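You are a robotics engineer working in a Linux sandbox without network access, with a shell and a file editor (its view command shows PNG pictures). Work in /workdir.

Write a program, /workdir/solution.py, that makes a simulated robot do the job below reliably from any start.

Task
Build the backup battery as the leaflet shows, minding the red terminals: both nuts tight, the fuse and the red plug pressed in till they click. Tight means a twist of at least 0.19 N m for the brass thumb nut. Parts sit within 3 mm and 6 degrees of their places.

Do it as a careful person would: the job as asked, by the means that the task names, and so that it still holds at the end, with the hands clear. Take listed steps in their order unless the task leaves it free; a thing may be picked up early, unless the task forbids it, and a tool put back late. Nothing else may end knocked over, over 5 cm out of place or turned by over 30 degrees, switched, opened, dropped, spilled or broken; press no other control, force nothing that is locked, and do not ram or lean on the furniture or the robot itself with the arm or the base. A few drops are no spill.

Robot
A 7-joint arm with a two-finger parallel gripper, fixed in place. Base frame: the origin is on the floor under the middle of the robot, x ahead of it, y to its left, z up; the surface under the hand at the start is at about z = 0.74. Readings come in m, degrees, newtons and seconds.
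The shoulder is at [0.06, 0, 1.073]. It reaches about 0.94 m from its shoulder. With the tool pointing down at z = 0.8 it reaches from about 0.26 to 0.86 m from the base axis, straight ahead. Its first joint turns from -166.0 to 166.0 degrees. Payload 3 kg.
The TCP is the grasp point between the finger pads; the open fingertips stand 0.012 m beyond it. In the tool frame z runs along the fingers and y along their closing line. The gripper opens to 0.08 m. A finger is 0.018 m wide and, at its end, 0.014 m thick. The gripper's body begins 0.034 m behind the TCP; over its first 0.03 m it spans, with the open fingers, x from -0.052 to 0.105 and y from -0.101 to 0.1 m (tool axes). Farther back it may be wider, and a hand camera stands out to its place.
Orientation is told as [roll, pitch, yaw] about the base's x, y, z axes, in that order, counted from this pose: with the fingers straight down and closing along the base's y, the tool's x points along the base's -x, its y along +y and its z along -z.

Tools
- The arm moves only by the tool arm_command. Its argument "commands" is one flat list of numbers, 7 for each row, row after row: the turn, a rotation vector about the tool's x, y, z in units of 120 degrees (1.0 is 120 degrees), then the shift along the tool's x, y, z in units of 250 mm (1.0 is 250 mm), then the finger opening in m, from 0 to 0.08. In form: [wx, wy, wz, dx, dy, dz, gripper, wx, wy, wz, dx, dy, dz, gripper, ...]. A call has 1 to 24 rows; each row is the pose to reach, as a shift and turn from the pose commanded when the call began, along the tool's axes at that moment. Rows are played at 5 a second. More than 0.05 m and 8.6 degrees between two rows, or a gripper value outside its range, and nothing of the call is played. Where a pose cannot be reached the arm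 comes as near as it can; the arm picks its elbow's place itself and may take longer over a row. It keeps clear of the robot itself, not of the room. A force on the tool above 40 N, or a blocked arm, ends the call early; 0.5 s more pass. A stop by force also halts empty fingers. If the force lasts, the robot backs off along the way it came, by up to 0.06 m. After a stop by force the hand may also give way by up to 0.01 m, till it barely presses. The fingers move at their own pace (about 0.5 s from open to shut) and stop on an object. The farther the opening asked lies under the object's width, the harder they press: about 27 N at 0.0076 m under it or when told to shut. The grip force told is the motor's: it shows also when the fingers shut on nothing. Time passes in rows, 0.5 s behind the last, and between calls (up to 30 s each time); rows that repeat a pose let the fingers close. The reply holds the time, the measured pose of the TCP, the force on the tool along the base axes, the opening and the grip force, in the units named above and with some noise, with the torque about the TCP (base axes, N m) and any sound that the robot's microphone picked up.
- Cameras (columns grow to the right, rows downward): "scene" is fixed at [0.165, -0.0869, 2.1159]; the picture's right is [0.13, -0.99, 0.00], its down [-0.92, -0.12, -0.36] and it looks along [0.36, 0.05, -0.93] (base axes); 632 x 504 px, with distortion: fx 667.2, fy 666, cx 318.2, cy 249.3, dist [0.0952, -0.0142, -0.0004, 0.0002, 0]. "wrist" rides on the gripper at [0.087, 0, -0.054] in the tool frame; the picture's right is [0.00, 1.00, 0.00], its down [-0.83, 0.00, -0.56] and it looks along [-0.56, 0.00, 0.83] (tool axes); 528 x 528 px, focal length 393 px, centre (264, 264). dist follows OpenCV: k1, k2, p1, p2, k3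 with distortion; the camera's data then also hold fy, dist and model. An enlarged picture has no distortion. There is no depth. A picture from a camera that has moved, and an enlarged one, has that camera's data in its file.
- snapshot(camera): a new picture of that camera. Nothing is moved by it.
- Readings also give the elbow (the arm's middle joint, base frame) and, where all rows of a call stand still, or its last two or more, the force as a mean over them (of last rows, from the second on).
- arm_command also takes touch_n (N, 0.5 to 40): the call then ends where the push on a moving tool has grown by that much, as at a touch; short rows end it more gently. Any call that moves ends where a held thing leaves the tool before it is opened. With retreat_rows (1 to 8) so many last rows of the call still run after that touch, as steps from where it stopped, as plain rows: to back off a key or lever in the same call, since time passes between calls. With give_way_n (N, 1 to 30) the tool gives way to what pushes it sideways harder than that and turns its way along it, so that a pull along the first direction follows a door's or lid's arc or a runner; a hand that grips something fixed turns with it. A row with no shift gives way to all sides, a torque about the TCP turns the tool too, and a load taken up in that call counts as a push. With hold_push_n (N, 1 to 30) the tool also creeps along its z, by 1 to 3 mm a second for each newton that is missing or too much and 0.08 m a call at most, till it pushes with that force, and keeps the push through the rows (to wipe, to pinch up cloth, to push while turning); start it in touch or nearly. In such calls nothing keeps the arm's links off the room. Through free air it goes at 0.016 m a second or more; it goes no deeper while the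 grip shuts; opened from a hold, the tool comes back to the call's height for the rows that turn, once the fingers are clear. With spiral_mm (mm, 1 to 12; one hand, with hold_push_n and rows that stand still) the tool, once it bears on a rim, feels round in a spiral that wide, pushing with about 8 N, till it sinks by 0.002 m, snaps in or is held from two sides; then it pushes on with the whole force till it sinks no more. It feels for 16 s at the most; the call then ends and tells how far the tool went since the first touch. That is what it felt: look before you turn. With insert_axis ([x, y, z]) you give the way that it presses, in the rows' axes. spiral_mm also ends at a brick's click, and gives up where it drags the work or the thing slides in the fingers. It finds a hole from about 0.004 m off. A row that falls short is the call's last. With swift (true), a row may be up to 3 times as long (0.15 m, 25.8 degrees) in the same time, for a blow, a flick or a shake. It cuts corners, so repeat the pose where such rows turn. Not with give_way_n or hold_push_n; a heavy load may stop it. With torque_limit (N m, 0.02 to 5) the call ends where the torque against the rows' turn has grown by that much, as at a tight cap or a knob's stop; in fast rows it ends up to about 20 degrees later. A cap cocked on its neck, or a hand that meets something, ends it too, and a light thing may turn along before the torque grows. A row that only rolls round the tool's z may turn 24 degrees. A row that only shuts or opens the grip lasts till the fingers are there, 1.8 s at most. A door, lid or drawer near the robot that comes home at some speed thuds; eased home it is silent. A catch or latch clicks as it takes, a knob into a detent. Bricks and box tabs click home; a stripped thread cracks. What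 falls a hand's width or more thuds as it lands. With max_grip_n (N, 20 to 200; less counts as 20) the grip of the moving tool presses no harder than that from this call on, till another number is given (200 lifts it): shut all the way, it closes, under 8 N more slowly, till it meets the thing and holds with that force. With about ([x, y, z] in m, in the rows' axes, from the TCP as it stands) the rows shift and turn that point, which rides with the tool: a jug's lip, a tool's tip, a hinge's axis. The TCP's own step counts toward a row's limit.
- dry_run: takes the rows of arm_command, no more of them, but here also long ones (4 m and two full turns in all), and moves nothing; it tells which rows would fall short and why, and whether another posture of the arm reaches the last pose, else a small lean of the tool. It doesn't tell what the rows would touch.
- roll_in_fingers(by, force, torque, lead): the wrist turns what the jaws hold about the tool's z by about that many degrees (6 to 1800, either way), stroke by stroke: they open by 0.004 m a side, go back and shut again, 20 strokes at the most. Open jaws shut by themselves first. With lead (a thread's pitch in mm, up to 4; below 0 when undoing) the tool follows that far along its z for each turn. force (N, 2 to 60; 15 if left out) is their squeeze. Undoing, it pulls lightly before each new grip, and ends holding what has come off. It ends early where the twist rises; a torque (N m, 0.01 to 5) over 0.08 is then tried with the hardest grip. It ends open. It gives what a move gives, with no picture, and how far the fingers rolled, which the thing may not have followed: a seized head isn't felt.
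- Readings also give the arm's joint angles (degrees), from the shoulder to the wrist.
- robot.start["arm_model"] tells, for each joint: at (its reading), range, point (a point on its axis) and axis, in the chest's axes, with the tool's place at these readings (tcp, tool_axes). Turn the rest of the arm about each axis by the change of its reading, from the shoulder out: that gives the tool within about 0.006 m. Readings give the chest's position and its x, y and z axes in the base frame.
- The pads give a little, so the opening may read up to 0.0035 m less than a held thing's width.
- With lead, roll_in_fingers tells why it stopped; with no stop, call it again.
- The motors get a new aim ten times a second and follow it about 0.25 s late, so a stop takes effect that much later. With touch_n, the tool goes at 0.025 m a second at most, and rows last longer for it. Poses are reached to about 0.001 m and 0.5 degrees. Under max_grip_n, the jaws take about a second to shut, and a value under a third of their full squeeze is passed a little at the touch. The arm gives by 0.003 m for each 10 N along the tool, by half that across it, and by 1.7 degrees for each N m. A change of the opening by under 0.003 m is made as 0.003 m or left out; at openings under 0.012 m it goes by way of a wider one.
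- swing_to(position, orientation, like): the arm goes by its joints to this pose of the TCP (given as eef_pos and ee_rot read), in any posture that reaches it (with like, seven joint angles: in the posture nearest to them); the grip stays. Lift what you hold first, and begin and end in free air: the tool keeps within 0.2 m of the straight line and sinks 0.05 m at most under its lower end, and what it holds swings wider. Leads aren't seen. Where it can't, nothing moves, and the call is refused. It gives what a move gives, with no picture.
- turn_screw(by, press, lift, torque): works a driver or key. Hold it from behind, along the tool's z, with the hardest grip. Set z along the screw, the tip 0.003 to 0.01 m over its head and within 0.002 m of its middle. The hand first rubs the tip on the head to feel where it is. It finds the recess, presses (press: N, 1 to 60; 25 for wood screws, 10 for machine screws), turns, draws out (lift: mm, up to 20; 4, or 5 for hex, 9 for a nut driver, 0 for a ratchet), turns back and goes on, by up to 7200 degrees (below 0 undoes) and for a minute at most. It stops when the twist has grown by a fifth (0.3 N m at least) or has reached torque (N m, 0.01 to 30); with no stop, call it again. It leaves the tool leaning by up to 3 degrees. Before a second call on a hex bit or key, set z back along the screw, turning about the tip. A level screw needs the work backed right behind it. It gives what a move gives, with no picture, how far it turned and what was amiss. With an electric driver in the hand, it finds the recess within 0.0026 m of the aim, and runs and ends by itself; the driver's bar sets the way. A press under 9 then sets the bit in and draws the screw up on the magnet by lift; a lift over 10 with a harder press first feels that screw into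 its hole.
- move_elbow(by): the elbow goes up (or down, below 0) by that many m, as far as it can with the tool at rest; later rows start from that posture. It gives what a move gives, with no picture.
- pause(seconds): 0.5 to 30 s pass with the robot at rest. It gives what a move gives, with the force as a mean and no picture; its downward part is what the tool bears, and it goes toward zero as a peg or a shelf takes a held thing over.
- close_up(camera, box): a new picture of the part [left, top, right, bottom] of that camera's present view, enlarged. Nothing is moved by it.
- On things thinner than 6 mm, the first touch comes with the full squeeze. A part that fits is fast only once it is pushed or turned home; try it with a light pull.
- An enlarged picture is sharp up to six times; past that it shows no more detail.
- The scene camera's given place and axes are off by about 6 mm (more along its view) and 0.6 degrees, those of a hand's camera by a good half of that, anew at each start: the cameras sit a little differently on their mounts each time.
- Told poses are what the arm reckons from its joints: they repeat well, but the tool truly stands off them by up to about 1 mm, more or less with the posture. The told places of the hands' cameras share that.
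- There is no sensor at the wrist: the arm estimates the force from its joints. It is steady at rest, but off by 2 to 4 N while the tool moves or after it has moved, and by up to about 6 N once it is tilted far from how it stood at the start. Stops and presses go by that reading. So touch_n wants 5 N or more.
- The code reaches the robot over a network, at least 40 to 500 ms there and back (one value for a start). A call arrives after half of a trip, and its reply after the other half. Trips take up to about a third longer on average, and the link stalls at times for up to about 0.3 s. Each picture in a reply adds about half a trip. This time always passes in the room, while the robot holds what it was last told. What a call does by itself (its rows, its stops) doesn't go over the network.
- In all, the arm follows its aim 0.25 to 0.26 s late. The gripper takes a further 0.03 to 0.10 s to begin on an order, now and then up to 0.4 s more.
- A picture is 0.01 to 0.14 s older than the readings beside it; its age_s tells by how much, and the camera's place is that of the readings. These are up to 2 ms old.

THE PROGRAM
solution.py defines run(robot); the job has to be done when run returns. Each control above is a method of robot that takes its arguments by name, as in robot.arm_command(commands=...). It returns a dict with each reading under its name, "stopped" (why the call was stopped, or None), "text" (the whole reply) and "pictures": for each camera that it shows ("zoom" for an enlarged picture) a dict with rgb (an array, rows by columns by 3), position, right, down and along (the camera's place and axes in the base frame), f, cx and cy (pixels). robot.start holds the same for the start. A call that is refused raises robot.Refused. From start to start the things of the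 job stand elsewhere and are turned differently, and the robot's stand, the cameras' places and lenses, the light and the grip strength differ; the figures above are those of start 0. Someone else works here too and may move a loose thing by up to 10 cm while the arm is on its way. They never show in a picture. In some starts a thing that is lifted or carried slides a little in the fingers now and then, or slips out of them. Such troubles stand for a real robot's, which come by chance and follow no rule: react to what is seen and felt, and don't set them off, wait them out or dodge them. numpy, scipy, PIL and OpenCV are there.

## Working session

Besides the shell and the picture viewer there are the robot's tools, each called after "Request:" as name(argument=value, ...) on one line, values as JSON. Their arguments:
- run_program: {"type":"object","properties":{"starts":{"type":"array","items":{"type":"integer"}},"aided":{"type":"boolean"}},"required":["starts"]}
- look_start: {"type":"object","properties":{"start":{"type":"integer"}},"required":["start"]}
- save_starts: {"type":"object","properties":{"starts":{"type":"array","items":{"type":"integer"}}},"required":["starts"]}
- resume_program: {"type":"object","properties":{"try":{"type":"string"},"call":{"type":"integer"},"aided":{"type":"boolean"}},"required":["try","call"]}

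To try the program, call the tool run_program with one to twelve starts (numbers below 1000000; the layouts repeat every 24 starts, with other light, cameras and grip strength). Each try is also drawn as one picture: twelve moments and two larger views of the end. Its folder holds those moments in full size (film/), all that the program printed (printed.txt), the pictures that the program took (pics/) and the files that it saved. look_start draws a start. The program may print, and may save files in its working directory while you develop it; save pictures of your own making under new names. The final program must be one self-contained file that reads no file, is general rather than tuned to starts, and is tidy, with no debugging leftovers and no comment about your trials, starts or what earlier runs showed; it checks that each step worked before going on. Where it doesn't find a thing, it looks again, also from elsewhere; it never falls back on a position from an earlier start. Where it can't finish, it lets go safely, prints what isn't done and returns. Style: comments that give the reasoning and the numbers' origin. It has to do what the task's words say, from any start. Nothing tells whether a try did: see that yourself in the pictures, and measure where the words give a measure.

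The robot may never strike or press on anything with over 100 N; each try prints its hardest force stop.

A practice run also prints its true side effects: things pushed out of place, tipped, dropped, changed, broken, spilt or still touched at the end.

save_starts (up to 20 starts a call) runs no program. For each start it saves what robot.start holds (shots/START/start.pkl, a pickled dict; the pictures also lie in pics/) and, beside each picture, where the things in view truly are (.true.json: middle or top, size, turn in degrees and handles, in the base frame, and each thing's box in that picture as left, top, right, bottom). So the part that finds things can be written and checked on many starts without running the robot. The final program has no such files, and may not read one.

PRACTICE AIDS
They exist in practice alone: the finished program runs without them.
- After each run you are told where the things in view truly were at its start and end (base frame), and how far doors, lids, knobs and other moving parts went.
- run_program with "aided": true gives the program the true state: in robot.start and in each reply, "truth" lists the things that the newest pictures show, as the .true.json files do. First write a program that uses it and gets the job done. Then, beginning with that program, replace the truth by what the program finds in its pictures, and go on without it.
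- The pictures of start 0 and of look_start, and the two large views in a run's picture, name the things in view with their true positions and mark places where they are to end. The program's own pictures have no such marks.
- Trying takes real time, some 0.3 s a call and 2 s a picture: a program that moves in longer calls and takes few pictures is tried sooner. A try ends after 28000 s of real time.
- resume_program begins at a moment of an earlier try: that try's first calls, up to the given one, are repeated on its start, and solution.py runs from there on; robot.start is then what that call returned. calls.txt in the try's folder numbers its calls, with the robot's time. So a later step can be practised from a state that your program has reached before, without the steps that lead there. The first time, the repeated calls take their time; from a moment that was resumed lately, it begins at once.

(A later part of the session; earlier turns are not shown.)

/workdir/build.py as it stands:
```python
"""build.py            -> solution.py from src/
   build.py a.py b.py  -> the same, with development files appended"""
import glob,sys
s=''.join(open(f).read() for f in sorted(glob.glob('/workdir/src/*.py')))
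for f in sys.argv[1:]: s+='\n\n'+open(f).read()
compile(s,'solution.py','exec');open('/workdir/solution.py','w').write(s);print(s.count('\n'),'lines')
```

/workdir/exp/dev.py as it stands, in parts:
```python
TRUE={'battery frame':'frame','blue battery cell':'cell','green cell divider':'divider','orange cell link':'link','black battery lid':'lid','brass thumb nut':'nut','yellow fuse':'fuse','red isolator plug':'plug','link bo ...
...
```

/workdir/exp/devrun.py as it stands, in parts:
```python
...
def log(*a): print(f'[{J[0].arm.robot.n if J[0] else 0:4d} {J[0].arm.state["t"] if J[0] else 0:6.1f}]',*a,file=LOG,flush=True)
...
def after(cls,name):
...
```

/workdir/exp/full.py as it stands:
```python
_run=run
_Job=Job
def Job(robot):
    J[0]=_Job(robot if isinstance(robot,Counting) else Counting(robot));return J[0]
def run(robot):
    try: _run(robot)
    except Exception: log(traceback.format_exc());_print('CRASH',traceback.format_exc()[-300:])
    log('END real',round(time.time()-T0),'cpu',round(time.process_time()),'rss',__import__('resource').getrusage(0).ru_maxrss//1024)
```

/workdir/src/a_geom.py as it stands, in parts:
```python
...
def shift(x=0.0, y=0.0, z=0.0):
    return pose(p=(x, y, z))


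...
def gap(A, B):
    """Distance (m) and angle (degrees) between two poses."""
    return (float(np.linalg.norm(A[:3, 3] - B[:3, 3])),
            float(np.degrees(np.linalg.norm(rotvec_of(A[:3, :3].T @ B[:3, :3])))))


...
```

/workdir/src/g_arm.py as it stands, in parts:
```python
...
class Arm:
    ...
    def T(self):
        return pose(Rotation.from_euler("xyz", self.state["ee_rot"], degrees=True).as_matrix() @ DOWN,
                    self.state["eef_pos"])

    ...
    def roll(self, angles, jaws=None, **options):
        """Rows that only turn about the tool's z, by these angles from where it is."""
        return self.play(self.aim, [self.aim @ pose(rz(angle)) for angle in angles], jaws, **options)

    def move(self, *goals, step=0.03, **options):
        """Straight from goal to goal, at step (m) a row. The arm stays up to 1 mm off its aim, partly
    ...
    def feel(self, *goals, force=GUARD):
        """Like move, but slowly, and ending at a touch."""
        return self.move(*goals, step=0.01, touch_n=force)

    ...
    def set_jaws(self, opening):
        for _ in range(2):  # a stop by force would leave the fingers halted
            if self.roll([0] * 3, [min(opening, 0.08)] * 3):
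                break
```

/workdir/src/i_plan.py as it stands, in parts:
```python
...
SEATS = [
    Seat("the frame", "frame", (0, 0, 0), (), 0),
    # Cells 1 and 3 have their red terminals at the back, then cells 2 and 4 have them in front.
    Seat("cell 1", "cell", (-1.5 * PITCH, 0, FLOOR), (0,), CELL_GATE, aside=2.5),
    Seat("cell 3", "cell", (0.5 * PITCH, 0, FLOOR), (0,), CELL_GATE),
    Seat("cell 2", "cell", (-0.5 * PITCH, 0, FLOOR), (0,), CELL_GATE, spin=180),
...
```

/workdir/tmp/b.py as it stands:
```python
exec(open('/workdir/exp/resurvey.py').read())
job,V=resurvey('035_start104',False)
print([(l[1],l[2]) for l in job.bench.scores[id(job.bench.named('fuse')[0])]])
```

Request:
run_program(starts=[48,97,50,100,53,54])

```text
start 48: the program ran to its end; ended at 1661 s after 939 calls; force stops 0; side effects: none; picture: runs/040_start48/film.png
truly, at the start (base frame, m): battery frame middle [0.643, -0.114, 0.821], turned -88.0 degrees; blue battery cell middle [0.621, 0.326, 0.79], turned -75.0 degrees; blue battery cell middle [0.581, 0.108, 0.79], turned 83.0 degrees; blue battery cell middle [0.762, 0.168, 0.79], turned -168.0 degrees; blue battery cell middle [0.578, 0.268, 0.79], turned 90.0 degrees; green cell divider middle [0.669, 0.164, 0.796], turned -85.0 degrees; orange cell link middle [0.48, -0.413, 0.753], turned -170.0 degrees; green cell divider middle [0.673, 0.121, 0.796], turned -85.0 degrees; orange cell link middle [0.74, -0.192, 0.753], turned -6.0 degrees; green cell divider middle [0.676, 0.084, 0.796], turned -85.0 degrees; orange cell link middle [0.756, -0.143, 0.753], turned -152.0 degrees; black battery lid middle [0.878, -0.243, 0.764], turned -4.0 degrees; brass thumb nut middle [0.59, 0.016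, 0.748], turned -86.0 degrees; brass thumb nut middle [0.556, -0.122, 0.748], turned -64.0 degrees; yellow fuse middle [0.641, 0.019, 0.744], turned -65.0 degrees; red isolator plug middle [0.461, -0.355, 0.749], turned 105.0 degrees
truly, at the end (base frame, m): battery frame middle [0.642, -0.114, 0.821], turned -88.0 degrees; blue battery cell middle [0.641, -0.099, 0.799], turned 92.0 degrees; blue battery cell middle [0.642, -0.13, 0.799], turned -88.0 degrees; blue battery cell middle [0.64, -0.068, 0.799], turned -88.0 degrees; black battery lid middle [0.641, -0.115, 0.878], turned -88.0 degrees; brass thumb nut middle [0.639, -0.045, 0.893], turned -149.0 degrees; brass thumb nut middle [0.644, -0.183, 0.893], turned 25.0 degrees; yellow fuse middle [0.641, -0.079, 0.903], turned 92.0 degrees; red isolator plug middle [0.642, -0.151, 0.906], turned -87.0 degrees; link board middle [0.58, -0.26, 0.747], turned -90.0 degrees; lid rest middle [0.715, -0.325, 0.756], turned -90.0 degrees; fuse block middle [0.615, -0.37, 0.748], turned -90.0 degrees; divider rack middle [0.673, 0.122, 0.755], turned -85.0 degrees
The battery is built.

start 97: the program ran to its end; ended at 1392 s after 941 calls; force stops 0; side effects: none; picture: runs/040_start97/film.png
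truly, at the start (base frame, m): battery frame middle [0.543, 0.305, 0.821], turned 49.0 degrees; blue battery cell middle [0.392, 0.396, 0.79], turned 62.0 degrees; blue battery cell middle [0.572, 0.548, 0.79], turned -58.0 degrees; blue battery cell middle [0.719, 0.402, 0.79], turned -12.0 degrees; blue battery cell middle [0.55, 0.68, 0.79], turned 51.0 degrees; green cell divider middle [0.701, 0.562, 0.796], turned -93.0 degrees; orange cell link middle [0.585, -0.095, 0.753], turned 99.0 degrees; green cell divider middle [0.699, 0.52, 0.796], turned -93.0 degrees; orange cell link middle [0.603, 0.133, 0.767], turned 87.0 degrees; green cell divider middle [0.697, 0.482, 0.796], turned -93.0 degrees; orange cell link middle [0.792, 0.124, 0.753], turned -2.0 degrees; black battery lid middle [0.701, 0.212, 0.777], turned -91.0 degrees; brass thumb nut middle [0.785, 0.229, 0.748], turned 16.0 degrees; brass thumb nut middle [0.604, -0.072, 0.748], turned 120.0 degrees; yellow fuse middle [0.695, -0.109, 0.744], turned 157.0 degrees; red isolator plug middle [0.845, 0.106, 0.749], turned -178.0 degrees
truly, at the end (base frame, m): battery frame middle [0.54, 0.306, 0.821], turned 48.0 degrees; blue battery cell middle [0.55, 0.318, 0.799], turned 48.0 degrees; blue battery cell middle [0.571, 0.34, 0.799], turned -132.0 degrees; black battery lid middle [0.541, 0.307, 0.878], turned 48.0 degrees; brass thumb nut middle [0.494, 0.256, 0.893], turned -144.0 degrees; brass thumb nut middle [0.587, 0.357, 0.893], turned 116.0 degrees; yellow fuse middle [0.517, 0.28, 0.903], turned 47.0 degrees; red isolator plug middle [0.565, 0.334, 0.906], turned 48.0 degrees; link board middle [0.569, 0.137, 0.747], turned -93.0 degrees; divider rack middle [0.699, 0.52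, 0.755], turned -93.0 degrees; lid rest middle [0.715, 0.072, 0.756], turned -90.0 degrees; fuse block middle [0.614, 0.031, 0.748], turned -89.0 degrees
The battery is built.

start 50: the program ran to its end; ended at 1488 s after 983 calls; force stops 0; side effects: none; picture: runs/040_start50/film.png
truly, at the start (base frame, m): battery frame middle [0.645, -0.022, 0.821], turned -77.0 degrees; blue battery cell middle [0.42, 0.315, 0.79], turned 7.0 degrees; blue battery cell middle [0.572, 0.251, 0.79], turned 2.0 degrees; blue battery cell middle [0.76, 0.183, 0.79], turned -144.0 degrees; blue battery cell middle [0.758, 0.027, 0.79], turned -159.0 degrees; green cell divider middle [0.641, 0.229, 0.796], turned -80.0 degrees; orange cell link middle [0.512, 0.078, 0.753], turned -39.0 degrees; green cell divider middle [0.648, 0.187, 0.796], turned -80.0 degrees; orange cell link middle [0.438, -0.056, 0.753], turned -98.0 degrees; green cell divider middle [0.655, 0.15, 0.796], turned -80.0 degrees; orange cell link middle [0.458, -0.374, 0.753], turned -161.0 degrees; black battery lid middle [0.799, -0.205, 0.764], turned -96.0 degrees; brass thumb nut middle [0.473, -0.283, 0.748], turned -80.0 degrees; brass thumb nut middle [0.526, -0.024, 0.748], turned -142.0 degrees; yellow fuse middle [0.496, -0.415, 0.744], turned 173.0 degrees; red isolator plug middle [0.614, -0.425, 0.749], turned 93.0 degrees
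truly, at the end (base frame, m): battery frame middle [0.643, -0.022, 0.821], turned -78.0 degrees; blue battery cell middle [0.633, 0.022, 0.799], turned -78.0 degrees; blue battery cell middle [0.64, -0.008, 0.799], turned 102.0 degrees; black battery lid middle [0.644, -0.022, 0.878], turned -77.0 degrees; brass thumb nut middle [0.629, 0.045, 0.893], turned 43.0 degrees; brass thumb nut middle [0.658, -0.09, 0.893], turned -43.0 degrees; yellow fuse middle [0.636, 0.013, 0.903], turned -77.0 degrees; red isolator plug middle [0.651, -0.057, 0.906], turned 103.0 degrees; link board middle [0.58, -0.21, 0.747], turned -90.0 degrees; lid rest middle [0.715, -0.275, 0.756], turned -90.0 degrees; divider rack middle [0.648, 0.189, 0.755], turned -80.0 degrees; fuse block middle [0.616, -0.32, 0.748], turned -89.0 degrees
the left divider: the divider lies otherwise than it seemed
the middle divider: a divider lies 0.003 m from where it was
the left nut: the nut slipped out of the fingers
the fuse: it won't go into the holder
the fuse: the fuse has shifted in the fingers
the plug: the plug slipped out of the fingers
The battery is built.

start 100: the program ran to its end; ended at 1484 s after 973 calls; force stops 0; side effects: none; picture: runs/040_start100/film.png
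truly, at the start (base frame, m): battery frame middle [0.498, 0.542, 0.821], turned -44.0 degrees; blue battery cell middle [0.356, 0.394, 0.79], turned -126.0 degrees; blue battery cell middle [0.153, 0.753, 0.79], turned 150.0 degrees; blue battery cell middle [0.222, 0.571, 0.79], turned 114.0 degrees; blue battery cell middle [0.316, 0.533, 0.79], turned 93.0 degrees; green cell divider middle [0.354, 0.756, 0.796], turned -30.0 degrees; orange cell link middle [0.517, 0.322, 0.753], turned 94.0 degrees; green cell divider middle [0.391, 0.735, 0.796], turned -30.0 degrees; orange cell link middle [0.795, 0.298, 0.753], turned 120.0 degrees; green cell divider middle [0.424, 0.717, 0.796], turned -30.0 degrees; orange cell link middle [0.705, 0.316, 0.769], turned -34.0 degrees; black battery lid middle [0.562, 0.64, 0.764], turned -61.0 degrees; brass thumb nut middle [0.672, 0.521, 0.748], turned 108.0 degrees; brass thumb nut middle [0.595, 0.237, 0.748], turned -84.0 degrees; yellow fuse middle [0.811, 0.222, 0.744], turned 16.0 degrees; red isolator plug middle [0.376, 0.464, 0.749], turned -83.0 degrees
truly, at the end (base frame, m): battery frame middle [0.498, 0.543, 0.821], turned -45.0 degrees; blue battery cell middle [0.509, 0.533, 0.799], turned -45.0 degrees; blue battery cell middle [0.488, 0.554, 0.799], turned 135.0 degrees; blue battery cell middle [0.467, 0.576, 0.799], turned -45.0 degrees; blue battery cell middle [0.531, 0.511, 0.799], turned 135.0 degrees; black battery lid middle [0.499, 0.543, 0.878], turned -45.0 degrees; brass thumb nut middle [0.547, 0.494, 0.893], turned -123.0 degrees; brass thumb nut middle [0.45, 0.592, 0.893], turned -26.0 degrees; yellow fuse middle [0.474, 0.569, 0.903], turned -45.0 degrees; red isolator plug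 middle [0.525, 0.518, 0.906], turned -46.0 degrees; link board middle [0.573, 0.381, 0.747], turned -57.0 degrees; lid rest middle [0.735, 0.417, 0.756], turned -45.0 degrees; divider rack middle [0.39, 0.736, 0.755], turned -30.0 degrees; fuse block middle [0.685, 0.305, 0.748], turned -37.0 degrees
the fuse: it doesn't sit right
the plug: it doesn't sit right
The battery is built.

start 53: the program ran to its end; ended at 1302 s after 898 calls; force stops 0; side effects: none; picture: runs/040_start53/film.png
truly, at the start (base frame, m): battery frame middle [0.475, 0.504, 0.821], turned -43.0 degrees; blue battery cell middle [0.247, 0.384, 0.79], turned 19.0 degrees; blue battery cell middle [0.389, 0.734, 0.79], turned 46.0 degrees; blue battery cell middle [0.398, 0.421, 0.79], turned 133.0 degrees; blue battery cell middle [0.16, 0.586, 0.79], turned 86.0 degrees; green cell divider middle [0.232, 0.642, 0.796], turned -17.0 degrees; orange cell link middle [0.26, 0.482, 0.753], turned 87.0 degrees; green cell divider middle [0.272, 0.63, 0.796], turned -17.0 degrees; orange cell link middle [0.565, 0.155, 0.753], turned -180.0 degrees; green cell divider middle [0.308, 0.619, 0.796], turned -17.0 degrees; orange cell link middle [0.711, 0.204, 0.753], turned -55.0 degrees; black battery lid middle [0.569, 0.625, 0.764], turned 126.0 degrees; brass thumb nut middle [0.364, 0.353, 0.748], turned 139.0 degrees; brass thumb nut middle [0.655, 0.123, 0.748], turned -122.0 degrees; yellow fuse middle [0.52, 0.234, 0.744], turned -110.0 degrees; red isolator plug middle [0.427, 0.352, 0.749], turned -121.0 degrees
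truly, at the end (base frame, m): battery frame middle [0.474, 0.504, 0.821], turned -43.0 degrees; blue battery cell middle [0.486, 0.494, 0.799], turned -43.0 degrees; blue battery cell middle [0.463, 0.515, 0.799], turned 137.0 degrees; blue battery cell middle [0.509, 0.473, 0.799], turned 137.0 degrees; blue battery cell middle [0.441, 0.536, 0.799], turned -43.0 degrees; black battery lid middle [0.475, 0.504, 0.878], turned -43.0 degrees; brass thumb nut middle [0.525, 0.457, 0.893], turned -138.0 degrees; brass thumb nut middle [0.424, 0.551, 0.893], turned -47.0 degrees; yellow fuse middle [0.449, 0.529, 0.903], turned 137.0 degrees; red isolator plug middle [0.502, 0.48, 0.906], turned -43.0 degrees; link board middle [0.559, 0.332, 0.747], turned -45.0 degrees; lid rest middle [0.7, 0.382, 0.756], turned -45.0 degrees; fuse block middle [0.661, 0.279, 0.748], turned -45.0 degrees; divider rack middle [0.271, 0.63, 0.755], turned -17.0 degrees
cell 1: the cell slipped out of the fingers
The battery is built.

start 54: the program ran to its end; ended at 1500 s after 914 calls; force stops 0; side effects: none; picture: runs/040_start54/film.png
truly, at the start (base frame, m): battery frame middle [0.42, 0.36, 0.821], turned 52.0 degrees; blue battery cell middle [0.274, 0.432, 0.79], turned 101.0 degrees; blue battery cell middle [0.242, 0.75, 0.79], turned -9.0 degrees; blue battery cell middle [0.264, 0.572, 0.79], turned 127.0 degrees; blue battery cell middle [0.19, 0.471, 0.79], turned -90.0 degrees; green cell divider middle [0.325, 0.688, 0.796], turned -49.0 degrees; orange cell link middle [0.466, 0.603, 0.753], turned -70.0 degrees; green cell divider middle [0.353, 0.656, 0.796], turned -49.0 degrees; orange cell link middle [0.585, 0.537, 0.753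], turned 108.0 degrees; green cell divider middle [0.377, 0.628, 0.796], turned -49.0 degrees; orange cell link middle [0.573, 0.398, 0.758], turned -8.0 degrees; black battery lid middle [0.784, 0.402, 0.764], turned -45.0 degrees; brass thumb nut middle [0.398, 0.52, 0.748], turned 175.0 degrees; brass thumb nut middle [0.639, 0.124, 0.748], turned -1.0 degrees; yellow fuse middle [0.655, 0.587, 0.744], turned -121.0 degrees; red isolator plug middle [0.544, 0.574, 0.749], turned -76.0 degrees
truly, at the end (base frame, m): battery frame middle [0.42, 0.361, 0.821], turned 51.0 degrees; blue battery cell middle [0.448, 0.397, 0.799], turned -129.0 degrees; blue battery cell middle [0.41, 0.349, 0.799], turned -129.0 degrees; blue battery cell middle [0.392, 0.325, 0.799], turned 51.0 degrees; blue battery cell middle [0.429, 0.373, 0.799], turned 51.0 degrees; black battery lid middle [0.421, 0.362, 0.878], turned 51.0 degrees; brass thumb nut middle [0.462, 0.415, 0.893], turned -114.0 degrees; brass thumb nut middle [0.377, 0.307, 0.893], turned 158.0 degrees; yellow fuse middle [0.398, 0.333, 0.904], turned 51.0 degrees; red isolator plug middle [0.443, 0.39, 0.906], turned 51.0 degrees; link board middle [0.559, 0.332, 0.747], turned -45.0 degrees; fuse block middle [0.661, 0.279, 0.748], turned -45.0 degrees; lid rest middle [0.696, 0.378, 0.756], turned -43.0 degrees; divider rack middle [0.352, 0.657, 0.755], turned -49.0 degrees
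The battery is built.
```

```bash
cd /workdir; for d in runs/039_* runs/040_*; do echo "== $d snaps: $(grep -c snap $d/log.txt) crack: $(grep -c crack $d/log.txt) thud: $(grep -c thud $d/log.txt)"; grep -E "tight\?|VERIFY the (left|right) nut" $d/log.txt | awk '{ if ($0 ~ /VERIFY/) printf " | "; else { for(i=1;i<=NF;i++) if($i=="tight?") printf "%s%.2f ", ($(i+1)=="True"?"T":"f"), $(i+2) } } END {print ""}'; done
```

```text
== runs/039_start130 snaps: 2 crack: 0 thud: 0
 | T0.01 T0.10 T0.05 T0.00  |  | T-0.10 T-0.11 T-0.06 T0.06  | 
== runs/039_start147 snaps: 2 crack: 0 thud: 0
 | T-0.32 T-0.24 T-0.20 T-0.30  |  | T-0.18 T-0.25 T-0.26 T-0.34  | 
== runs/039_start21 snaps: 2 crack: 0 thud: 0
 | f0.12 T0.06 T-0.11 T-0.08 T0.14  |  | f0.09 f0.16 T-0.02 T-0.02 T0.19 T0.13  | 
== runs/039_start22 snaps: 2 crack: 0 thud: 2
 | f0.07 T-0.05 T-0.22 T-0.27 T-0.07  |  | T-0.17 T-0.03 T0.07 T-0.23  | 
== runs/039_start23 snaps: 2 crack: 0 thud: 2
 | f-0.03 T-0.21 T-0.16 T-0.27 T-0.30  |  | T-0.19 T-0.07 T-0.18 T-0.33  | 
== runs/039_start60 snaps: 2 crack: 0 thud: 0
 | f0.08 f0.27 T-0.06 T-0.12 T-0.01 T-0.14  |  | T-0.06 T-0.17 T-0.10 T0.18  | 
== runs/040_start100 snaps: 2 crack: 0 thud: 0
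 | f0.07 T0.18 T-0.03 T0.28 T0.15  |  | f0.02 T0.01 f0.23 T0.17 T0.13 T0.29  | 
== runs/040_start48 snaps: 2 crack: 0 thud: 0
 | T-0.01 T-0.13 T0.16 T0.03  |  | f0.12 T0.22 T0.13 T0.06 T0.25  | 
== runs/040_start50 snaps: 2 crack: 0 thud: 2
 | f-0.09 f-0.10 T-0.03 T-0.07 T0.06 T-0.12  |  | f-0.02 T0.11 T-0.10 T0.07 T0.00  | 
== runs/040_start53 snaps: 2 crack: 0 thud: 1
 | T-0.19 T-0.14 T0.07 T-0.02  |  | f0.14 T0.05 T0.00 T0.12 T0.03  | 
== runs/040_start54 snaps: 2 crack: 0 thud: 0
 | f0.17 T0.19 T0.10 T-0.05 T0.21  |  | f-0.01 T-0.02 T0.04 T0.13 T0.05  | 
== runs/040_start97 snaps: 2 crack: 0 thud: 0
 | f0.39 T0.08 T0.15 T0.15 T0.14  |  | T0.11 T0.12 T0.10 T-0.19  | 
```

```bash
cd /workdir && cat src/i_plan.py src/g_arm.py
```

```text
# ---------------------------------------------------------------- the leaflet's steps

class Seat:
    """Where a part belongs: its pose in the frame's axes (mm), and the earlier parts that it fits to
    (0 is the frame, 1 the first cell put in, and so on). At the height gate over the seat it first meets
    them; at the height stop it comes to rest, if it has to be screwed or pressed from there. aside is
    how far it keeps off a pillar till it is past that pillar's top."""

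    def __init__(self, label, name, place, on, gate, stop=0, spin=0, aside=0):
        self.label, self.name, self.on, self.T = label, name, on, pose(rz(spin), np.array(place) * MM)
        self.gate, self.stop, self.aside = gate * MM, stop * MM, aside * MM

    def turned(self, spin):
        seat = copy.copy(self)
        seat.T = self.T @ pose(rz(spin))
        return seat


CELL_GATE, DIVIDER_GATE = 42.5 - FLOOR, FLOOR + 88 - RIB_TOP
LINK_Z, LID_Z, LINK_GATE = FLOOR + DISC_TOP, PILLAR_TOP + LID_TOP, POST_TOP - DISC_TOP
SEATS = [
    Seat("the frame", "frame", (0, 0, 0), (), 0),
    # Cells 1 and 3 have their red terminals at the back, then cells 2 and 4 have them in front.
    Seat("cell 1", "cell", (-1.5 * PITCH, 0, FLOOR), (0,), CELL_GATE, aside=2.5),
    Seat("cell 3", "cell", (0.5 * PITCH, 0, FLOOR), (0,), CELL_GATE),
    Seat("cell 2", "cell", (-0.5 * PITCH, 0, FLOOR), (0,), CELL_GATE, spin=180),
    Seat("cell 4", "cell", (1.5 * PITCH, 0, FLOOR), (0,), CELL_GATE, spin=180, aside=1.8),
    Seat("the left divider", "divider", (-PITCH, 0, RIB_TOP), (1, 3), DIVIDER_GATE),
    Seat("the middle divider", "divider", (0, 0, RIB_TOP), (3, 2), DIVIDER_GATE),
    Seat("the right divider", "divider", (PITCH, 0, RIB_TOP), (2, 4), DIVIDER_GATE),
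    Seat("the rear link", "link", (0, POST_Y, LINK_Z), (3, 2), LINK_GATE),
    Seat("the left front link", "link", (-PITCH, -POST_Y, LINK_Z), (1, 3), LINK_GATE),
    Seat("the right front link", "link", (PITCH, -POST_Y, LINK_Z), (2, 4), LINK_GATE),
    Seat("the lid", "lid", (0, 0, PILLAR_TOP), (0,), STUD_TOP - PILLAR_TOP),
    Seat("the left nut", "nut", (-STUD_X, 0, LID_Z), (0,), STUD_TOP - LID_Z, stop=6),
    Seat("the right nut", "nut", (STUD_X, 0, LID_Z), (0,), STUD_TOP - LID_Z, stop=6),
    Seat("the fuse", "fuse", (-SOCKET_X, 0, PILLAR_TOP + FUSE_SEAT - BLADE), (11,), BLADE, stop=6.5),
    Seat("the plug", "plug", (SOCKET_X, 0, PILLAR_TOP + PLUG_SEAT - PIN), (11,), PIN, stop=1.5),
]


def seat_pose(seat, built):
    """The seat as the parts that it fits to now stand."""
    poses = [built[k].T @ inv(SEATS[k].T) @ seat.T for k in seat.on]
    T = between(poses[0], poses[-1], 0.5)
    return pose(tipping(T[:3, 2], UP) @ T[:3, :3], T[:3, 3])


# ---------------------------------------------------------------- choosing grips

HOVER = 0.09  # from this far over a grip the hand camera has the part in the middle of its picture
PUT_DOWN = {  # the ways that a part stays put on the bare table
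    "cell": [np.eye(3), ry(90), ry(-90), rx(90), rx(-90)], "link": [np.eye(3), rx(90), rx(-90), rx(180)],
    "nut": [np.eye(3), rx(90), rx(-90), rx(180)], "lid": [rx(28), rx(90), rx(-90), rx(115), rx(-115)],
    "divider": [ry(90), ry(-90)], "fuse": [ry(90), ry(-90), rx(90), rx(-90)],
    "plug": [ry(108), ry(-108), rx(90), rx(-90)]}

ROOM_ON_HOLDER = Shape([block("table", 0, 0, 70, 44, 0, 20)])
SLOTS = {"fuse": (-SLOT_X, BLADE, 180), "plug": (SLOT_X, PIN, 30)}  # in the holder: place, depth, steps of turn


def ajar(width):
    """The least opening that frees a part; under 12 mm the jaws would go by way of a wider one.
    With no width, they stay shut to push."""
    return max(width + 5 * MM, 13 * MM) if width else 0.0


def way_up(tools):
    """The way out of a grip: as near to straight up as the pads' faces allow."""
    return unit(UP - tools[..., 2:3, 1] * tools[..., :3, 1])


class Station:
    """A pose of a part, what each grip costs there (inf where it won't do), and the arm's postures.
    If it is in a seat, stop is how far over its final place."""

    def __init__(self, bench, part, T, grips, seat=None, stop=0.0, room=1 * MM):
        self.T, self.seat, self.stop = T, seat, stop
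        self.rest, self.in_holder = self, False  # rest is the station that the part drops into when it is let go
        self.rise = HOVER
        if seat:  # so far over all that is built that a part which has slid in the fingers still clears it
            top = max(thing.corners[:, 2].max() for thing in bench.built)
            self.rise = top + 28 * MM - part.at(T).corners[:, 2].min()
        tools, kin = T @ grips.poses, bench.arm.kin
        self.costs, self.postures = np.full(len(tools), np.inf), np.zeros((len(tools), 7))
        gaps, ways = np.zeros(len(tools)), way_up(tools) * self.rise
        usable = (tools[:, 2, 2] < -0.15) & (np.abs(tools[:, 2, 1]) < 0.65)
        if seat:
            usable &= grips.costs < Grips.MAKESHIFT
        for width in np.unique(grips.widths):
            k = np.nonzero(usable & (grips.widths == width))[0]
            k = k[clearance(tools[k], hand(ajar(width)), [TABLE_TOP, part.at(T)], ways[k], 2 * MM) > room - 1 * MM]
            gaps[k] = clearance(tools[k], hand(ajar(width)), bench.obstacles(part), ways[k], 7 * MM)
        k = np.nonzero(gaps > room)[0]
        if len(k):
            low, reached = kin.postures(tools[k])
            high, lifted = kin.solve(pose(p=ways[k]) @ tools[k], low, steps=20)
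            # The robot picks its elbow's place itself, so the links are given 8 mm more room than the hand.
            gaps[k] = np.minimum(gaps[k], np.minimum(bench.arm_room(low), bench.arm_room(high)) - 8 * MM)
            lean = np.degrees(np.arccos(-tools[k, 2, 2].clip(-1)))
            cramped = (20 - np.minimum(kin.room(low), kin.room(high))).clip(0) / 14
            cost = (lean / 45) ** 2 + 2 * (1 - gaps[k] / (7 * MM)) ** 2 + 2 * cramped ** 2
            # One mishap may be chance; after more of them at much the same tool pose, others are preferred.
            cost += 2.5 * np.maximum(0, sum(alike(tools[k], mishap) for mishap in bench.mishaps) - 1)
            if seat:  # the camera has to see the battery past the load, and sees little if it is level with it
                over = shift(z=seat.gate - stop + 0.01)
                share = bench.in_sight([bench.built[n] for n in seat.on], over @ tools[k], part.at(over @ T))
                cost += np.where(share > 0.04, 12 * (1 - share / 0.2).clip(0), np.inf)
                eyes = (tools[k] @ bench.camera)[:, 2, 3]
                cost += 2 * (eyes < tools[k, 2, 3] + 20 * MM) + 14 * (eyes < T[2, 3] + 5 * MM)
                cost += stop * {"divider": 100, "fuse": 800}.get(part.name, 0)
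            self.costs[k], self.postures[k] = np.where(reached & lifted & (gaps[k] > room), cost, np.inf), high


class Planner:
    REGRIP, DEAD_END = 4, 100  # the costs of putting a part down: to take it anew, or with no way on

    def __init__(self, bench):
        self.bench, self.grips = bench, {name: grips_on(name) for name in FACES}

    def goals(self, part, seat, grips):
        """The stations where the part may be let go. A divider that is a third in its gap or more slides down
        the rest by itself. The fuse stands shakily till it is home, so the grip had better take it all the way."""
        T = seat_pose(seat, self.bench.built)
        stops = {"divider": (0, 0.025, 0.048), "fuse": (0, seat.stop)}.get(part.name, (seat.stop,))
        return [Station(self.bench, part, T @ shift(z=stop) @ twin, grips, seat, stop)
                for twin in TWINS[part.name] for stop in stops]

    def handiness(self, part):
        """How good each of the bench's places is for the part: bare, at an easy reach, near the battery."""
        bench = self.bench
        places, radius = bench.places, np.linalg.norm(bench.places[..., :2], axis=2)
        distances = [bench.distance_to(thing) for thing in bench.things if thing is not part]
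        free = np.min([bench.margin.clip(None, 0.15)] + distances, 0)
        reach = 0.3 * np.abs(radius - 0.52) + 2 * (radius - 0.8).clip(0)
        return free - reach - 0.06 * np.linalg.norm(places - bench.built[0].middle, axis=2)

    def bare_spots(self, part):
        """The two best spots of the table."""
        places, merit, spots = self.bench.places, self.handiness(part), []
        for _ in range(2):
            spots.append(shift(*places.reshape(-1, 3)[merit.argmax()]))
            merit[np.linalg.norm(places - spots[-1][:3, 3], axis=2) < 0.15] = -1
        return spots

    def layovers(self, part, seat, grips, thorough=False):
        """Stations on bare spots, and on the way to a seat also where the hand can lean farther: on top of
        the wooden holder, in its slots, and for the round-pinned plug in its socket, turned any way."""
        bench, spots, stations, slots = self.bench, self.bare_spots(part), [], []
        for holder in bench.named("holder") * bool(seat and part.name in ("fuse", "plug", "divider")):
            top = upright(holder.T) @ shift(z=holder.shape.size[2])
            if clearance(top @ shift(z=0.003), [Thing("air", ROOM_ON_HOLDER, np.eye(4))], bench.obstacles(part))[0] > 0:
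                spots += [top] * (part.name != "plug")
                slots = self.in_holder(part, holder, grips) if part.name in SLOTS else []
        for spot, (k, rest) in itertools.product(spots, enumerate(PUT_DOWN[part.name])):
            if thorough and spot is spots[0]:
                stations += self.on_spot(part, spot, rest, grips, [(1, 0, 0), (-1, 0, 0), (0, 1, 0), (0, -1, 0)])
            elif k == 0 or angle_between(rest[2], part.T[2, :3]) < 60:
                stations += self.on_spot(part, spot, rest, grips)
        for other in [seat.turned(spin) for spin in range(30, 360, 30) if spin != 180 and seat is SEATS[-1]]:
            stations.append(Station(bench, part, seat_pose(other, bench.built) @ shift(z=4 * MM), grips, other, 4 * MM))
        return stations + slots

    def on_spot(self, part, spot, rest, grips, axes=()):
        """The part on its rest, turned every way, and tipped about the axes by less than would topple it."""
        tips = [np.radians(0.7 * part.shape.toppling(rest, axis)) * np.array(axis) for axis in axes]
        stations = []
        for yaw in range(0, 360, 45):
            R = spot[:3, :3] @ rz(yaw) @ turn([(0, 0, 0)] + [tip for tip in tips if np.linalg.norm(tip) > 0.15]) @ rest
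            poses = laid(part.shape, R, np.tile(spot[:2, 3], (len(R), 1)), spot[2, 3] - TABLE)
            stations += self.settling(part, poses, grips)
        return stations

    def in_holder(self, part, holder, grips):
        """The slots have 2 mm of play or more: a part that is in by 6 mm may lean by 16 degrees, and rights itself."""
        (x, depth, step), stations = SLOTS[part.name], []
        for yaw in range(0, 360, step):
            mouth = holder.T @ pose(rz(yaw), (x * MM, 0, holder.shape.size[2]))
            poses = [mouth @ shift(z=-3 * MM) @ pose(ry(tilt)) @ shift(z=-3 * MM) for tilt in (0, 8, -8, 16, -16)]
            stations += self.settling(part, [mouth @ shift(z=-depth * MM)] + poses, grips)[1:]
        for station in stations:
            station.in_holder = True
        return stations

    def settling(self, part, poses, grips):
        """Stations from all of which the part settles into the first."""
        stations = [Station(self.bench, part, T, grips) for T in poses]
        for station in stations:
            station.rest = stations[0]
            station.costs += min(gap(station.T, poses[0])[1] / 8, 3)
        return stations

    def onward(self, stations, grips):
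        """For each station and grip, the cost of the cheapest chain of grips from there to the seat."""
        left = np.array([0 if station.seat in SEATS else self.DEAD_END for station in stations])
        costs = np.array([station.costs for station in stations])
        leaving = np.array([station.rest.costs for station in stations])
        for _ in range(4):
            arriving = (costs + left[:, None]).min(0) + np.where(grips.costs < Grips.MAKESHIFT, grips.costs, np.inf)
            left = np.minimum(left, (leaving + arriving).min(1) + self.REGRIP)
        return costs + left[:, None]

    def plan(self, parts, seat):
        """Which of the parts to take, with which grip, and the station to take it to. Plain ways are
        tried first, then ways by the table, then all means on one part after the other. Empty if there is no way."""
        usual, best = self.grips[seat.name], (self.DEAD_END,)
        for effort, part in itertools.product(range(3), parts):
            if best[0] < (0, 2 * self.REGRIP, self.DEAD_END)[effort]:
                break
            grips = usual + makeshift_grips(part) if effort == 2 else usual
            start = Station(self.bench, part, part.T, grips).costs + grips.costs
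            if np.isinf(start.min()):
                continue
            needed = np.isfinite(start) | (grips.costs < Grips.MAKESHIFT) & (effort > 0)
            grips, start = grips.only(needed), start[needed]
            stations = self.goals(part, seat, grips) + (self.layovers(part, seat, grips, effort == 2) if effort else [])
            totals = start + self.onward(stations, grips)
            s, g = np.unravel_index(totals.argmin(), totals.shape)
            if totals[s, g] < best[0]:
                best = totals[s, g], part, grips.only([g]), stations[s]
        return best[1:]

    def within_grasp(self, part):
        return np.isfinite(Station(self.bench, part, part.T, self.grips[part.name] + makeshift_grips(part)).costs.min())

    def barred(self, parts):
        """Those of the parts that the hand couldn't get at past the finished battery, with 4 mm to spare."""
        bench, known, T = self.bench, self.bench.things, shift(z=4 * MM) @ self.bench.built[0].T
        coming = [Thing(seat.name, SHAPES[seat.name], T @ seat.T) for seat in SEATS[len(bench.built):-1]]
        bench.things = [thing for thing in known if thing.name != "lid"] + coming
        parts, bench.things = [part for part in parts if not self.within_grasp(part)], known
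        return parts

    def seat_open(self, part, seat):
        return any(np.isfinite(goal.costs.min()) for goal in self.goals(part, seat, self.grips[seat.name]))

    def workable(self, parts, seat):
        """Whether the hand has room both at one of the parts and at the seat."""
        return any(map(self.within_grasp, parts)) and self.seat_open(parts[0], seat)

    def clearing(self, parts, seat):
        """Where there is no plan: one for taking a part, or else a neighbour that is in the way, to a bare spot."""
        bench, movers = self.bench, parts
        if not self.workable(parts, seat):
            movers = []
            for thing in [thing for thing in bench.things if thing.name in FACES and thing not in bench.built + parts]:
                if min(np.linalg.norm(thing.middle - other.middle) for other in parts + bench.built) < 0.17:
                    bench.things.remove(thing)
                    movers += [thing] * self.workable(parts, seat)
                    bench.things.append(thing)
        return self.removal(movers)

    def removal(self, parts):
        """A plan for taking one of the parts to a bare spot; empty if there is none."""
        for part in parts:
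            if all(np.linalg.norm((part.middle - spot[:3, 3])[:2]) > 0.03 for spot in self.bare_spots(part)):
                grips = self.grips[part.name] + makeshift_grips(part)
                stations = self.layovers(part, None, grips)
                ends = [station.costs for station in stations] + [np.full(len(grips.costs), self.DEAD_END)]
                totals = Station(self.bench, part, part.T, grips).costs + grips.costs + ends
                s, g = np.unravel_index(totals.argmin(), totals.shape)
                if np.isfinite(totals[s, g]):
                    return part, grips.only([g]), (stations + [None])[s]
        return ()

    def shoves(self, part):
        """The pushes that there is room for, best first: each as the pose to push from, and the way.
        A short one may nudge other loose things along, for they may end up to 5 cm out of place."""
        bench, merit, options = self.bench, self.handiness(part), []
        others, fixed = bench.obstacles(part)[1:], bench.built + bench.named("leaflet")
        for angle in range(0, 360, 20):
            grips = shoving_grips(part, rz(angle)[:, 0], bench.rng)
            start = Station(bench, part, part.T, grips).costs + grips.costs
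            grips, start = grips.only(np.isfinite(start)), start[np.isfinite(start)]
            for length in (0.025, 0.04, 0.08) * bool(len(start)):
                way = length * rz(angle)[:, 0]
                nudging, blocked = (clearance(shift(*0.4 * way), [part], things, 0.6 * way)[0] < -2 * MM
                                    for things in (others, fixed))
                if blocked or nudging and length > 0.04 or bench.margin[bench.place_of(part.middle + way)] < 0.05:
                    break
                costs = start + Station(bench, part, shift(*way) @ part.T, grips).costs
                costs[clearance(part.T @ grips.poses, hand(0), others, way) < 1 * MM] = np.inf
                if np.isfinite(costs.min()):
                    cost = costs.min() + 3 * nudging - merit[bench.place_of(part.middle + way)] / 0.005
                    options.append((cost, grips.only([costs.argmin()]), way))
        return [option[1:] for option in sorted(options, key=lambda option: option[0])]

    def shoving(self, parts):
        """Where none of the parts can be gripped: a part, and a push after which it can, if there is one.
        With no such push, any that brings it to a better place."""
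        fallback = ()
        for part in parts:
            T, merit = part.T, self.handiness(part)
            for grip, way in self.shoves(part)[:12]:
                part.T = shift(*way) @ T
                freed, part.T = self.within_grasp(part), T
                if freed:
                    return part, grip, way
                gain = merit[self.bench.place_of(part.middle + way)] - merit[self.bench.place_of(part.middle)]
                fallback = fallback or (part, grip, way) * bool(gain > 0.01)
        return fallback

    def stance(self, seat):
        """How the upright tool can work on the seat's part: on a nut it has to roll by 35 degrees either way.
        Returns its axes at no roll, and the pose and the posture to begin from, 4 cm up; empty if it can't."""
        bench, kin, choices = self.bench, self.bench.arm.kin, [(-np.inf,)]
        turns, height = ((35, -35), 8 * MM) if seat.name == "nut" else ((0,), SHAPES[seat.name].corners[:, 2].max())
        place = (bench.built[0].T @ seat.T)[:3, 3] + (height + TIP * MM) * UP
        for half in (0, 180):
            R = rz(heading(bench.built[0].T[:3, 0]) + half) @ DOWN
            tools = np.array([pose(rz(a) @ R, place + up * UP) for up in (seat.stop + 0.04, 0) for a in turns])
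            q = kin.postures(tools[0])[0][0]
            postures, reached = kin.solve(tools, q)
            room = np.min([clearance(tools, hand(0.03), bench.obstacles(*bench.built)), bench.arm_room(postures)])
            if reached.all() and room > 2 * MM:
                merit = min(kin.room(postures).min(), 30) + room / MM - np.abs(q - bench.arm.q).max() / 30
                choices.append((merit, R, tools[0], q))
        return max(choices, key=lambda choice: choice[0])[1:]

    def slide_grip(self, way):
        """The grip by which the battery can be slid along the way, if there is one and the way is free."""
        bench, grips = self.bench, sliding_grips()
        frame, others = bench.built[0], bench.obstacles(*bench.built)[1:]
        on_table = bench.margin[bench.place_of(frame.middle + way)] > 0.12
        others = [thing for thing in others if thing.lift < 4 * MM or thing.name not in FACES]  # not what rides on it
        if not on_table or clearance(shift(*unit(way) * 0.004), bench.built, others, way)[0] < 3 * MM:
            return None
        costs = grips.costs + Station(bench, frame, frame.T, grips).costs
        costs[clearance(frame.T @ grips.poses, hand(0.08), others, way) < 5 * MM] = np.inf
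        costs[clearance(frame.T @ grips.poses, hand(0.065), bench.built[1:]) < 1 * MM] = np.inf
        with bench.supposing(way):
            costs += Station(bench, frame, frame.T, grips).costs
        return grips.only([costs.argmin()]) if np.isfinite(costs.min()) else None

    def make_room(self, enough, distances=(0.035, 0.07, 0.11)):
        """The shortest slide of the battery after which enough() holds: its grip and its way, if there is one."""
        toward_robot = -unit(self.bench.built[0].middle * (1, 1, 0))
        for distance, angle in itertools.product(distances, sorted(range(-150, 181, 30), key=abs)):
            way = distance * rz(angle) @ toward_robot
            grip = self.slide_grip(way)
            with self.bench.supposing(way):
                if grip and enough():
                    return grip, way
        return ()

    def recheck(self, station):
        """The station as it is for the grip that the hand now has on its load; None if that won't do there."""
        bench = self.bench
        grip = Grips(inv(bench.in_hand), [bench.width], [0])
        fresh = Station(bench, bench.held, station.T, grip, station.seat, station.stop, room=0)
        fresh.rest, fresh.in_holder = station.rest, station.in_holder
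        return fresh if np.isfinite(fresh.costs[0]) else None

    def replan(self, seat, regrip):
        """The best station for the load as it is now held, or None; with regrip, one on the table if there is any."""
        bench, load = self.bench, self.bench.load()
        grips = Grips(inv(bench.in_hand), [bench.width], [self.REGRIP]) + self.grips[load.name]
        seat = seat if seat.name == load.name else None
        for thorough in (False, True):
            stations = (self.goals(load, seat, grips) if seat else []) + self.layovers(load, seat, grips, thorough)
            shunned = np.array([bool(regrip and station.seat) for station in stations])
            totals = self.onward(stations, grips)[:, 0] + 2 * self.DEAD_END * shunned
            station = np.isfinite(totals.min()) and self.recheck(stations[totals.argmin()])
            if station:
                return station
        return None


# ---------------------------------------------------------------- moving the arm

class Setback(Exception):
    """Something went amiss that a new look and a new try may mend."""


class Arm:
    GUARD = 10  # N: clear of the 2 to 6 N by which the force is misjudged in motion

    def __init__(self, robot):
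        self.robot, self.state, self.kin = robot, robot.start, Kinematics(robot.start)
        self.aim, self.asked = self.T, min(self.opening, 0.08)  # the pose and the opening last commanded
        self.tip = np.zeros(3)  # the point, in the tool's axes, whose place matters most
        self.snapped = False  # whether a catch has been heard to snap
        self.bumps = 0  # how often the robot has stopped at its own force limit

    @property
    def T(self):
        return pose(Rotation.from_euler("xyz", self.state["ee_rot"], degrees=True).as_matrix() @ DOWN,
                    self.state["eef_pos"])

    @property
    def q(self):
        return np.array(self.state["joint angles"], float)

    @property
    def opening(self):
        return float(self.state["opening"])

    def call(self, control, aim, **arguments):
        """Work one of the robot's controls. Tells whether it ran through without a stop."""
        try:
            self.state = getattr(self.robot, control)(**arguments)
        except self.robot.Refused as refusal:
            raise Setback(f"{control} was refused: {refusal}") from None
        self.aim = self.T if self.state["stopped"] else aim
        self.bumps += "its limit" in str(self.state["stopped"])
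        self.snapped |= any(word in str(self.state.get("heard")) for word in ("snap", "click"))
        return not self.state["stopped"]

    def play(self, origin, poses, jaws=None, **options):
        """One row for each pose, with an opening if given; origin stands for the pose last commanded."""
        jaws = [self.asked] * len(poses) if jaws is None else jaws
        for first in range(0, len(poses), 24):
            local, openings = inv(origin) @ np.array(poses[first:first + 24]), jaws[first:first + 24]
            rows = np.column_stack([np.degrees(rotvec_of(local[:, :3, :3])) / 120, local[:, :3, 3] / 0.25, openings])
            origin, self.asked = origin @ local[-1], openings[-1]
            if not self.call("arm_command", origin, commands=rows.ravel().tolist(), **options):
                return False
        return True

    def roll(self, angles, jaws=None, **options):
        """Rows that only turn about the tool's z, by these angles from where it is."""
        return self.play(self.aim, [self.aim @ pose(rz(angle)) for angle in angles], jaws, **options)

    def move(self, *goals, step=0.03, **options):
        """Straight from goal to goal, at step (m) a row. The arm stays up to 1 mm off its aim, partly
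        by chance and partly for good, so each move takes out 0.6 of what the last one left at the tip."""
        distance, angle = gap(self.aim, self.T)
        origin = self.T
        if distance < 3 * MM and angle < 0.6:
            origin = shift(*0.6 * (apply(self.T, self.tip) - apply(self.aim, self.tip))) @ self.aim
        poses = [origin]
        for goal in goals:
            start = poses[-1]
            distance, angle = gap(start, goal)
            n = int(max(distance / step, angle / 7)) + 1
            poses += [between(start, goal, (k + 1) / n) for k in range(n)]
        return self.play(origin, poses[1:], **options)

    def feel(self, *goals, force=GUARD):
        """Like move, but slowly, and ending at a touch."""
        return self.move(*goals, step=0.01, touch_n=force)

    def swing(self, T, q):
        """Go by the joints to posture q; where the robot declines, lead the tool the same way by rows."""
        angles = Rotation.from_matrix(T[:3, :3] @ DOWN).as_euler("xyz", degrees=True)
        try:
            return self.call("swing_to", T, position=T[:3, 3].tolist(), orientation=angles.tolist(), like=q.tolist())
        except Setback:
            return self.move(*self.kin.forward(np.linspace(self.q, q, 12))[0][1:-1], T) and gap(self.T, T)[0] < 0.01

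    def set_jaws(self, opening):
        for _ in range(2):  # a stop by force would leave the fingers halted
            if self.roll([0] * 3, [min(opening, 0.08)] * 3):
                break
```

```bash
cd /workdir && for d in runs/03[2-9]_* runs/040_*; do [ -f $d/log.txt ] && echo "$d $(grep -E '  load ' $d/log.txt | awk '{print $NF}' | sort -n | awk '{a[NR]=$1} END {print a[int(NR/2)]}')"; done | awk '{printf "%s:%s ", substr($1,6), $2} END {print ""}'; grep -n -m3 -A12 "torque_limit" runs/040_start48/calls.txt | cut -c1-220 | head -40
```

```text
032_start24:42.0 032_start26:37.0 032_start29:32.9 032_start30:44.0 032_start32:45.0 032_start33:39.9 033_start49:30.9 033_start51:31.1 033_start52:34.1 033_start55:35.9 033_start58:27.9 033_start59:32.0 034_start73:29.0 034_start75:42.9 034_start76:26.0 034_start80:34.0 034_start82:28.9 034_start83:30.0 035_start101:30.0 035_start102:40.0 035_start103:31.0 035_start104:29.0 035_start107:26.9 035_start99:35.9 036_start32: 037_start12:30.9 037_start13:40.0 037_start14:28.0 037_start15:44.9 037_start16:42.0 037_start17:42.0 038_start106:31.0 038_start123:31.9 038_start18:31.9 038_start19:42.9 038_start20:39.0 038_start36:25.9 039_start130:40.0 039_start147:43.9 039_start21:32.0 039_start22:37.0 039_start23:44.9 039_start60:35.0 040_start100:25.0 040_start48:40.0 040_start50:31.9 040_start53:31.0 040_start54:45.1 040_start97:30.0 
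```

```bash
cd /workdir && f=$(ls shots/*/pics/*.true.json | head -1); head -c 900 $f; echo; cat exp/dev.py | head -40; head -5 runs/040_start48/calls.txt; ls runs/040_start48/pics 2>/dev/null | wc -l
```

```text
{"time_s": 0.0, "things": [{"name": "battery frame", "centre": [0.643, -0.114, 0.821], "size": [0.19, 0.1, 0.163], "yaw": -88.0, "tilt": 0, "foot_top_z": [0.74, 0.903], "box": [321, 242, 411, 305]}, {"name": "blue battery cell", "centre": [0.621, 0.326, 0.79], "size": [0.027, 0.056, 0.101], "yaw": -75.0, "tilt": 0, "foot_top_z": [0.74, 0.841], "box": [149, 238, 172, 278]}, {"name": "blue battery cell", "centre": [0.581, 0.108, 0.79], "size": [0.027, 0.056, 0.101], "yaw": 83.0, "tilt": 0, "foot_top_z": [0.74, 0.841], "box": [246, 268, 270, 309]}, {"name": "blue battery cell", "centre": [0.762, 0.168, 0.79], "size": [0.027, 0.056, 0.101], "yaw": -168.0, "tilt": 0, "foot_top_z": [0.74, 0.841], "box": [229, 193, 260, 222]}, {"name": "blue battery cell", "centre": [0.578, 0.268, 0.79], "size": [0.027, 0.056, 0.101], "yaw": 90.0, "tilt": 0, "foot_top_z": [0.74, 0.841], "box": [169, 261, 196, 3
TRUE={'battery frame':'frame','blue battery cell':'cell','green cell divider':'divider','orange cell link':'link','black battery lid':'lid','brass thumb nut':'nut','yellow fuse':'fuse','red isolator plug':'plug','link board':'rail','fuse block':'holder','lid rest':'stand'}
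def draw(view,things,others=(),scale=1):
    im=cv2.resize(view.rgb,None,fx=scale,fy=scale,interpolation=cv2.INTER_CUBIC)
    for th in things:
        o=Outline(th,view,.001,others,count=1500)
        if len(o.points):
            for u in o.uv*scale: im[int(u[1]):int(u[1])+scale,int(u[0]):int(u[0])+scale]=(0,255,0) if th.name!='divider' else (255,0,255)
    return im
def versus(th,truth):
    c=[t for t in truth if TRUE.get(t['name'])==th.name]
    tilt=angle_between(th.T[:3,2],UP)
    s=f"{th.name:7s} {th.middle.round(3)} yaw {heading(th.T[:3,0]):5.0f} tilt {tilt:4.0f} lift {th.lift*1e3:4.1f}"
    if c:
        t=min(c,key=lambda t:np.linalg.norm(th.middle-t['centre']))
        s+=f" | err {((th.middle-t['centre'])*1e3).round(1)} yaw {t['yaw']:.0f} tilt {t['tilt']}"
    return s
def draw_belief(view,th,others=(),scale=2,spread=.5):
    im=cv2.resize(view.rgb,None,fx=scale,fy=scale,interpolation=cv2.INTER_CUBIC)
    o=Outline(th,view,3*spread*MM,others)
    if len(o.points):
        w,b=o.match(np.zeros(len(o.points)),spread*MM)
        for u,x in zip(o.uv*scale,b): cv2.circle(im,(int(u[0]),int(u[1])),2,(0,int(255*x),int(255*(1-x))),-1)
    return im
1 3.0 s swing_to
2 4.4 s arm_command
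3 4.9 s snapshot
4 7.2 s swing_to
5 8.6 s arm_command
428
```

```bash
cd /workdir && cat > exp/tight.py <<'EOF'
AIM0=[None]
def true_yaw(job):
    r=job.arm.robot; r.snapshot(camera='wrist'); p=job.arm.T[:3,3]
    nuts=[t for t in r.truth if 'nut' in t['name']]; lid=[t for t in r.truth if 'lid' in t['name'] and 'rest' not in t['name']]
    if not nuts: return None
    n=min(nuts,key=lambda t:np.linalg.norm(p-t['centre']))
    return n['yaw'], lid[0]['yaw'] if lid else None, n['centre'][2]
@after(Arm,'roll')
def _(s,angles,jaws=None,**o):
    if o and not SCAN[0]:
        AIM0[0]=s.aim; log('   TRUE before stroke',true_yaw(J[0]))
SCAN=[False]
@after(_Job,'screw')
def _(s,nut,seat):
    yield
    arm=s.arm; log('   TRUE at end',true_yaw(s)); SCAN[0]=True
    for rep in range(4):
        for L in (0.1,0.15,0.2,0.25,0.3,0.35,0.4,0.5):
            for shut in (True,False):
                if not shut and L>0.25: continue
                arm.move(shift(z=0.005)@AIM0[0]); arm.feel(AIM0[0]); arm.set_jaws(0 if shut else 0.03)
                stop=not arm.roll(range(5,31,5),torque_limit=L)
                log('SCAN',seat.label.split()[1],L,'shut' if shut else 'free',int(stop),round(gap(arm.T,AIM0[0])[1]))
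                arm.set_jaws(0.03)
        log('   TRUE in scan',true_yaw(s))
    SCAN[0]=False
    arm.feel(shift(z=0.025)@arm.aim)
    if seat is SEATS[13]: raise KeyboardInterrupt
_run2=run
def run(robot):
    try: _run2(robot)
    except KeyboardInterrupt: log('END')
EOF
python3 build.py exp/devrun.py exp/hooks.py exp/full.py exp/tight.py
```

```text
2764 lines
```

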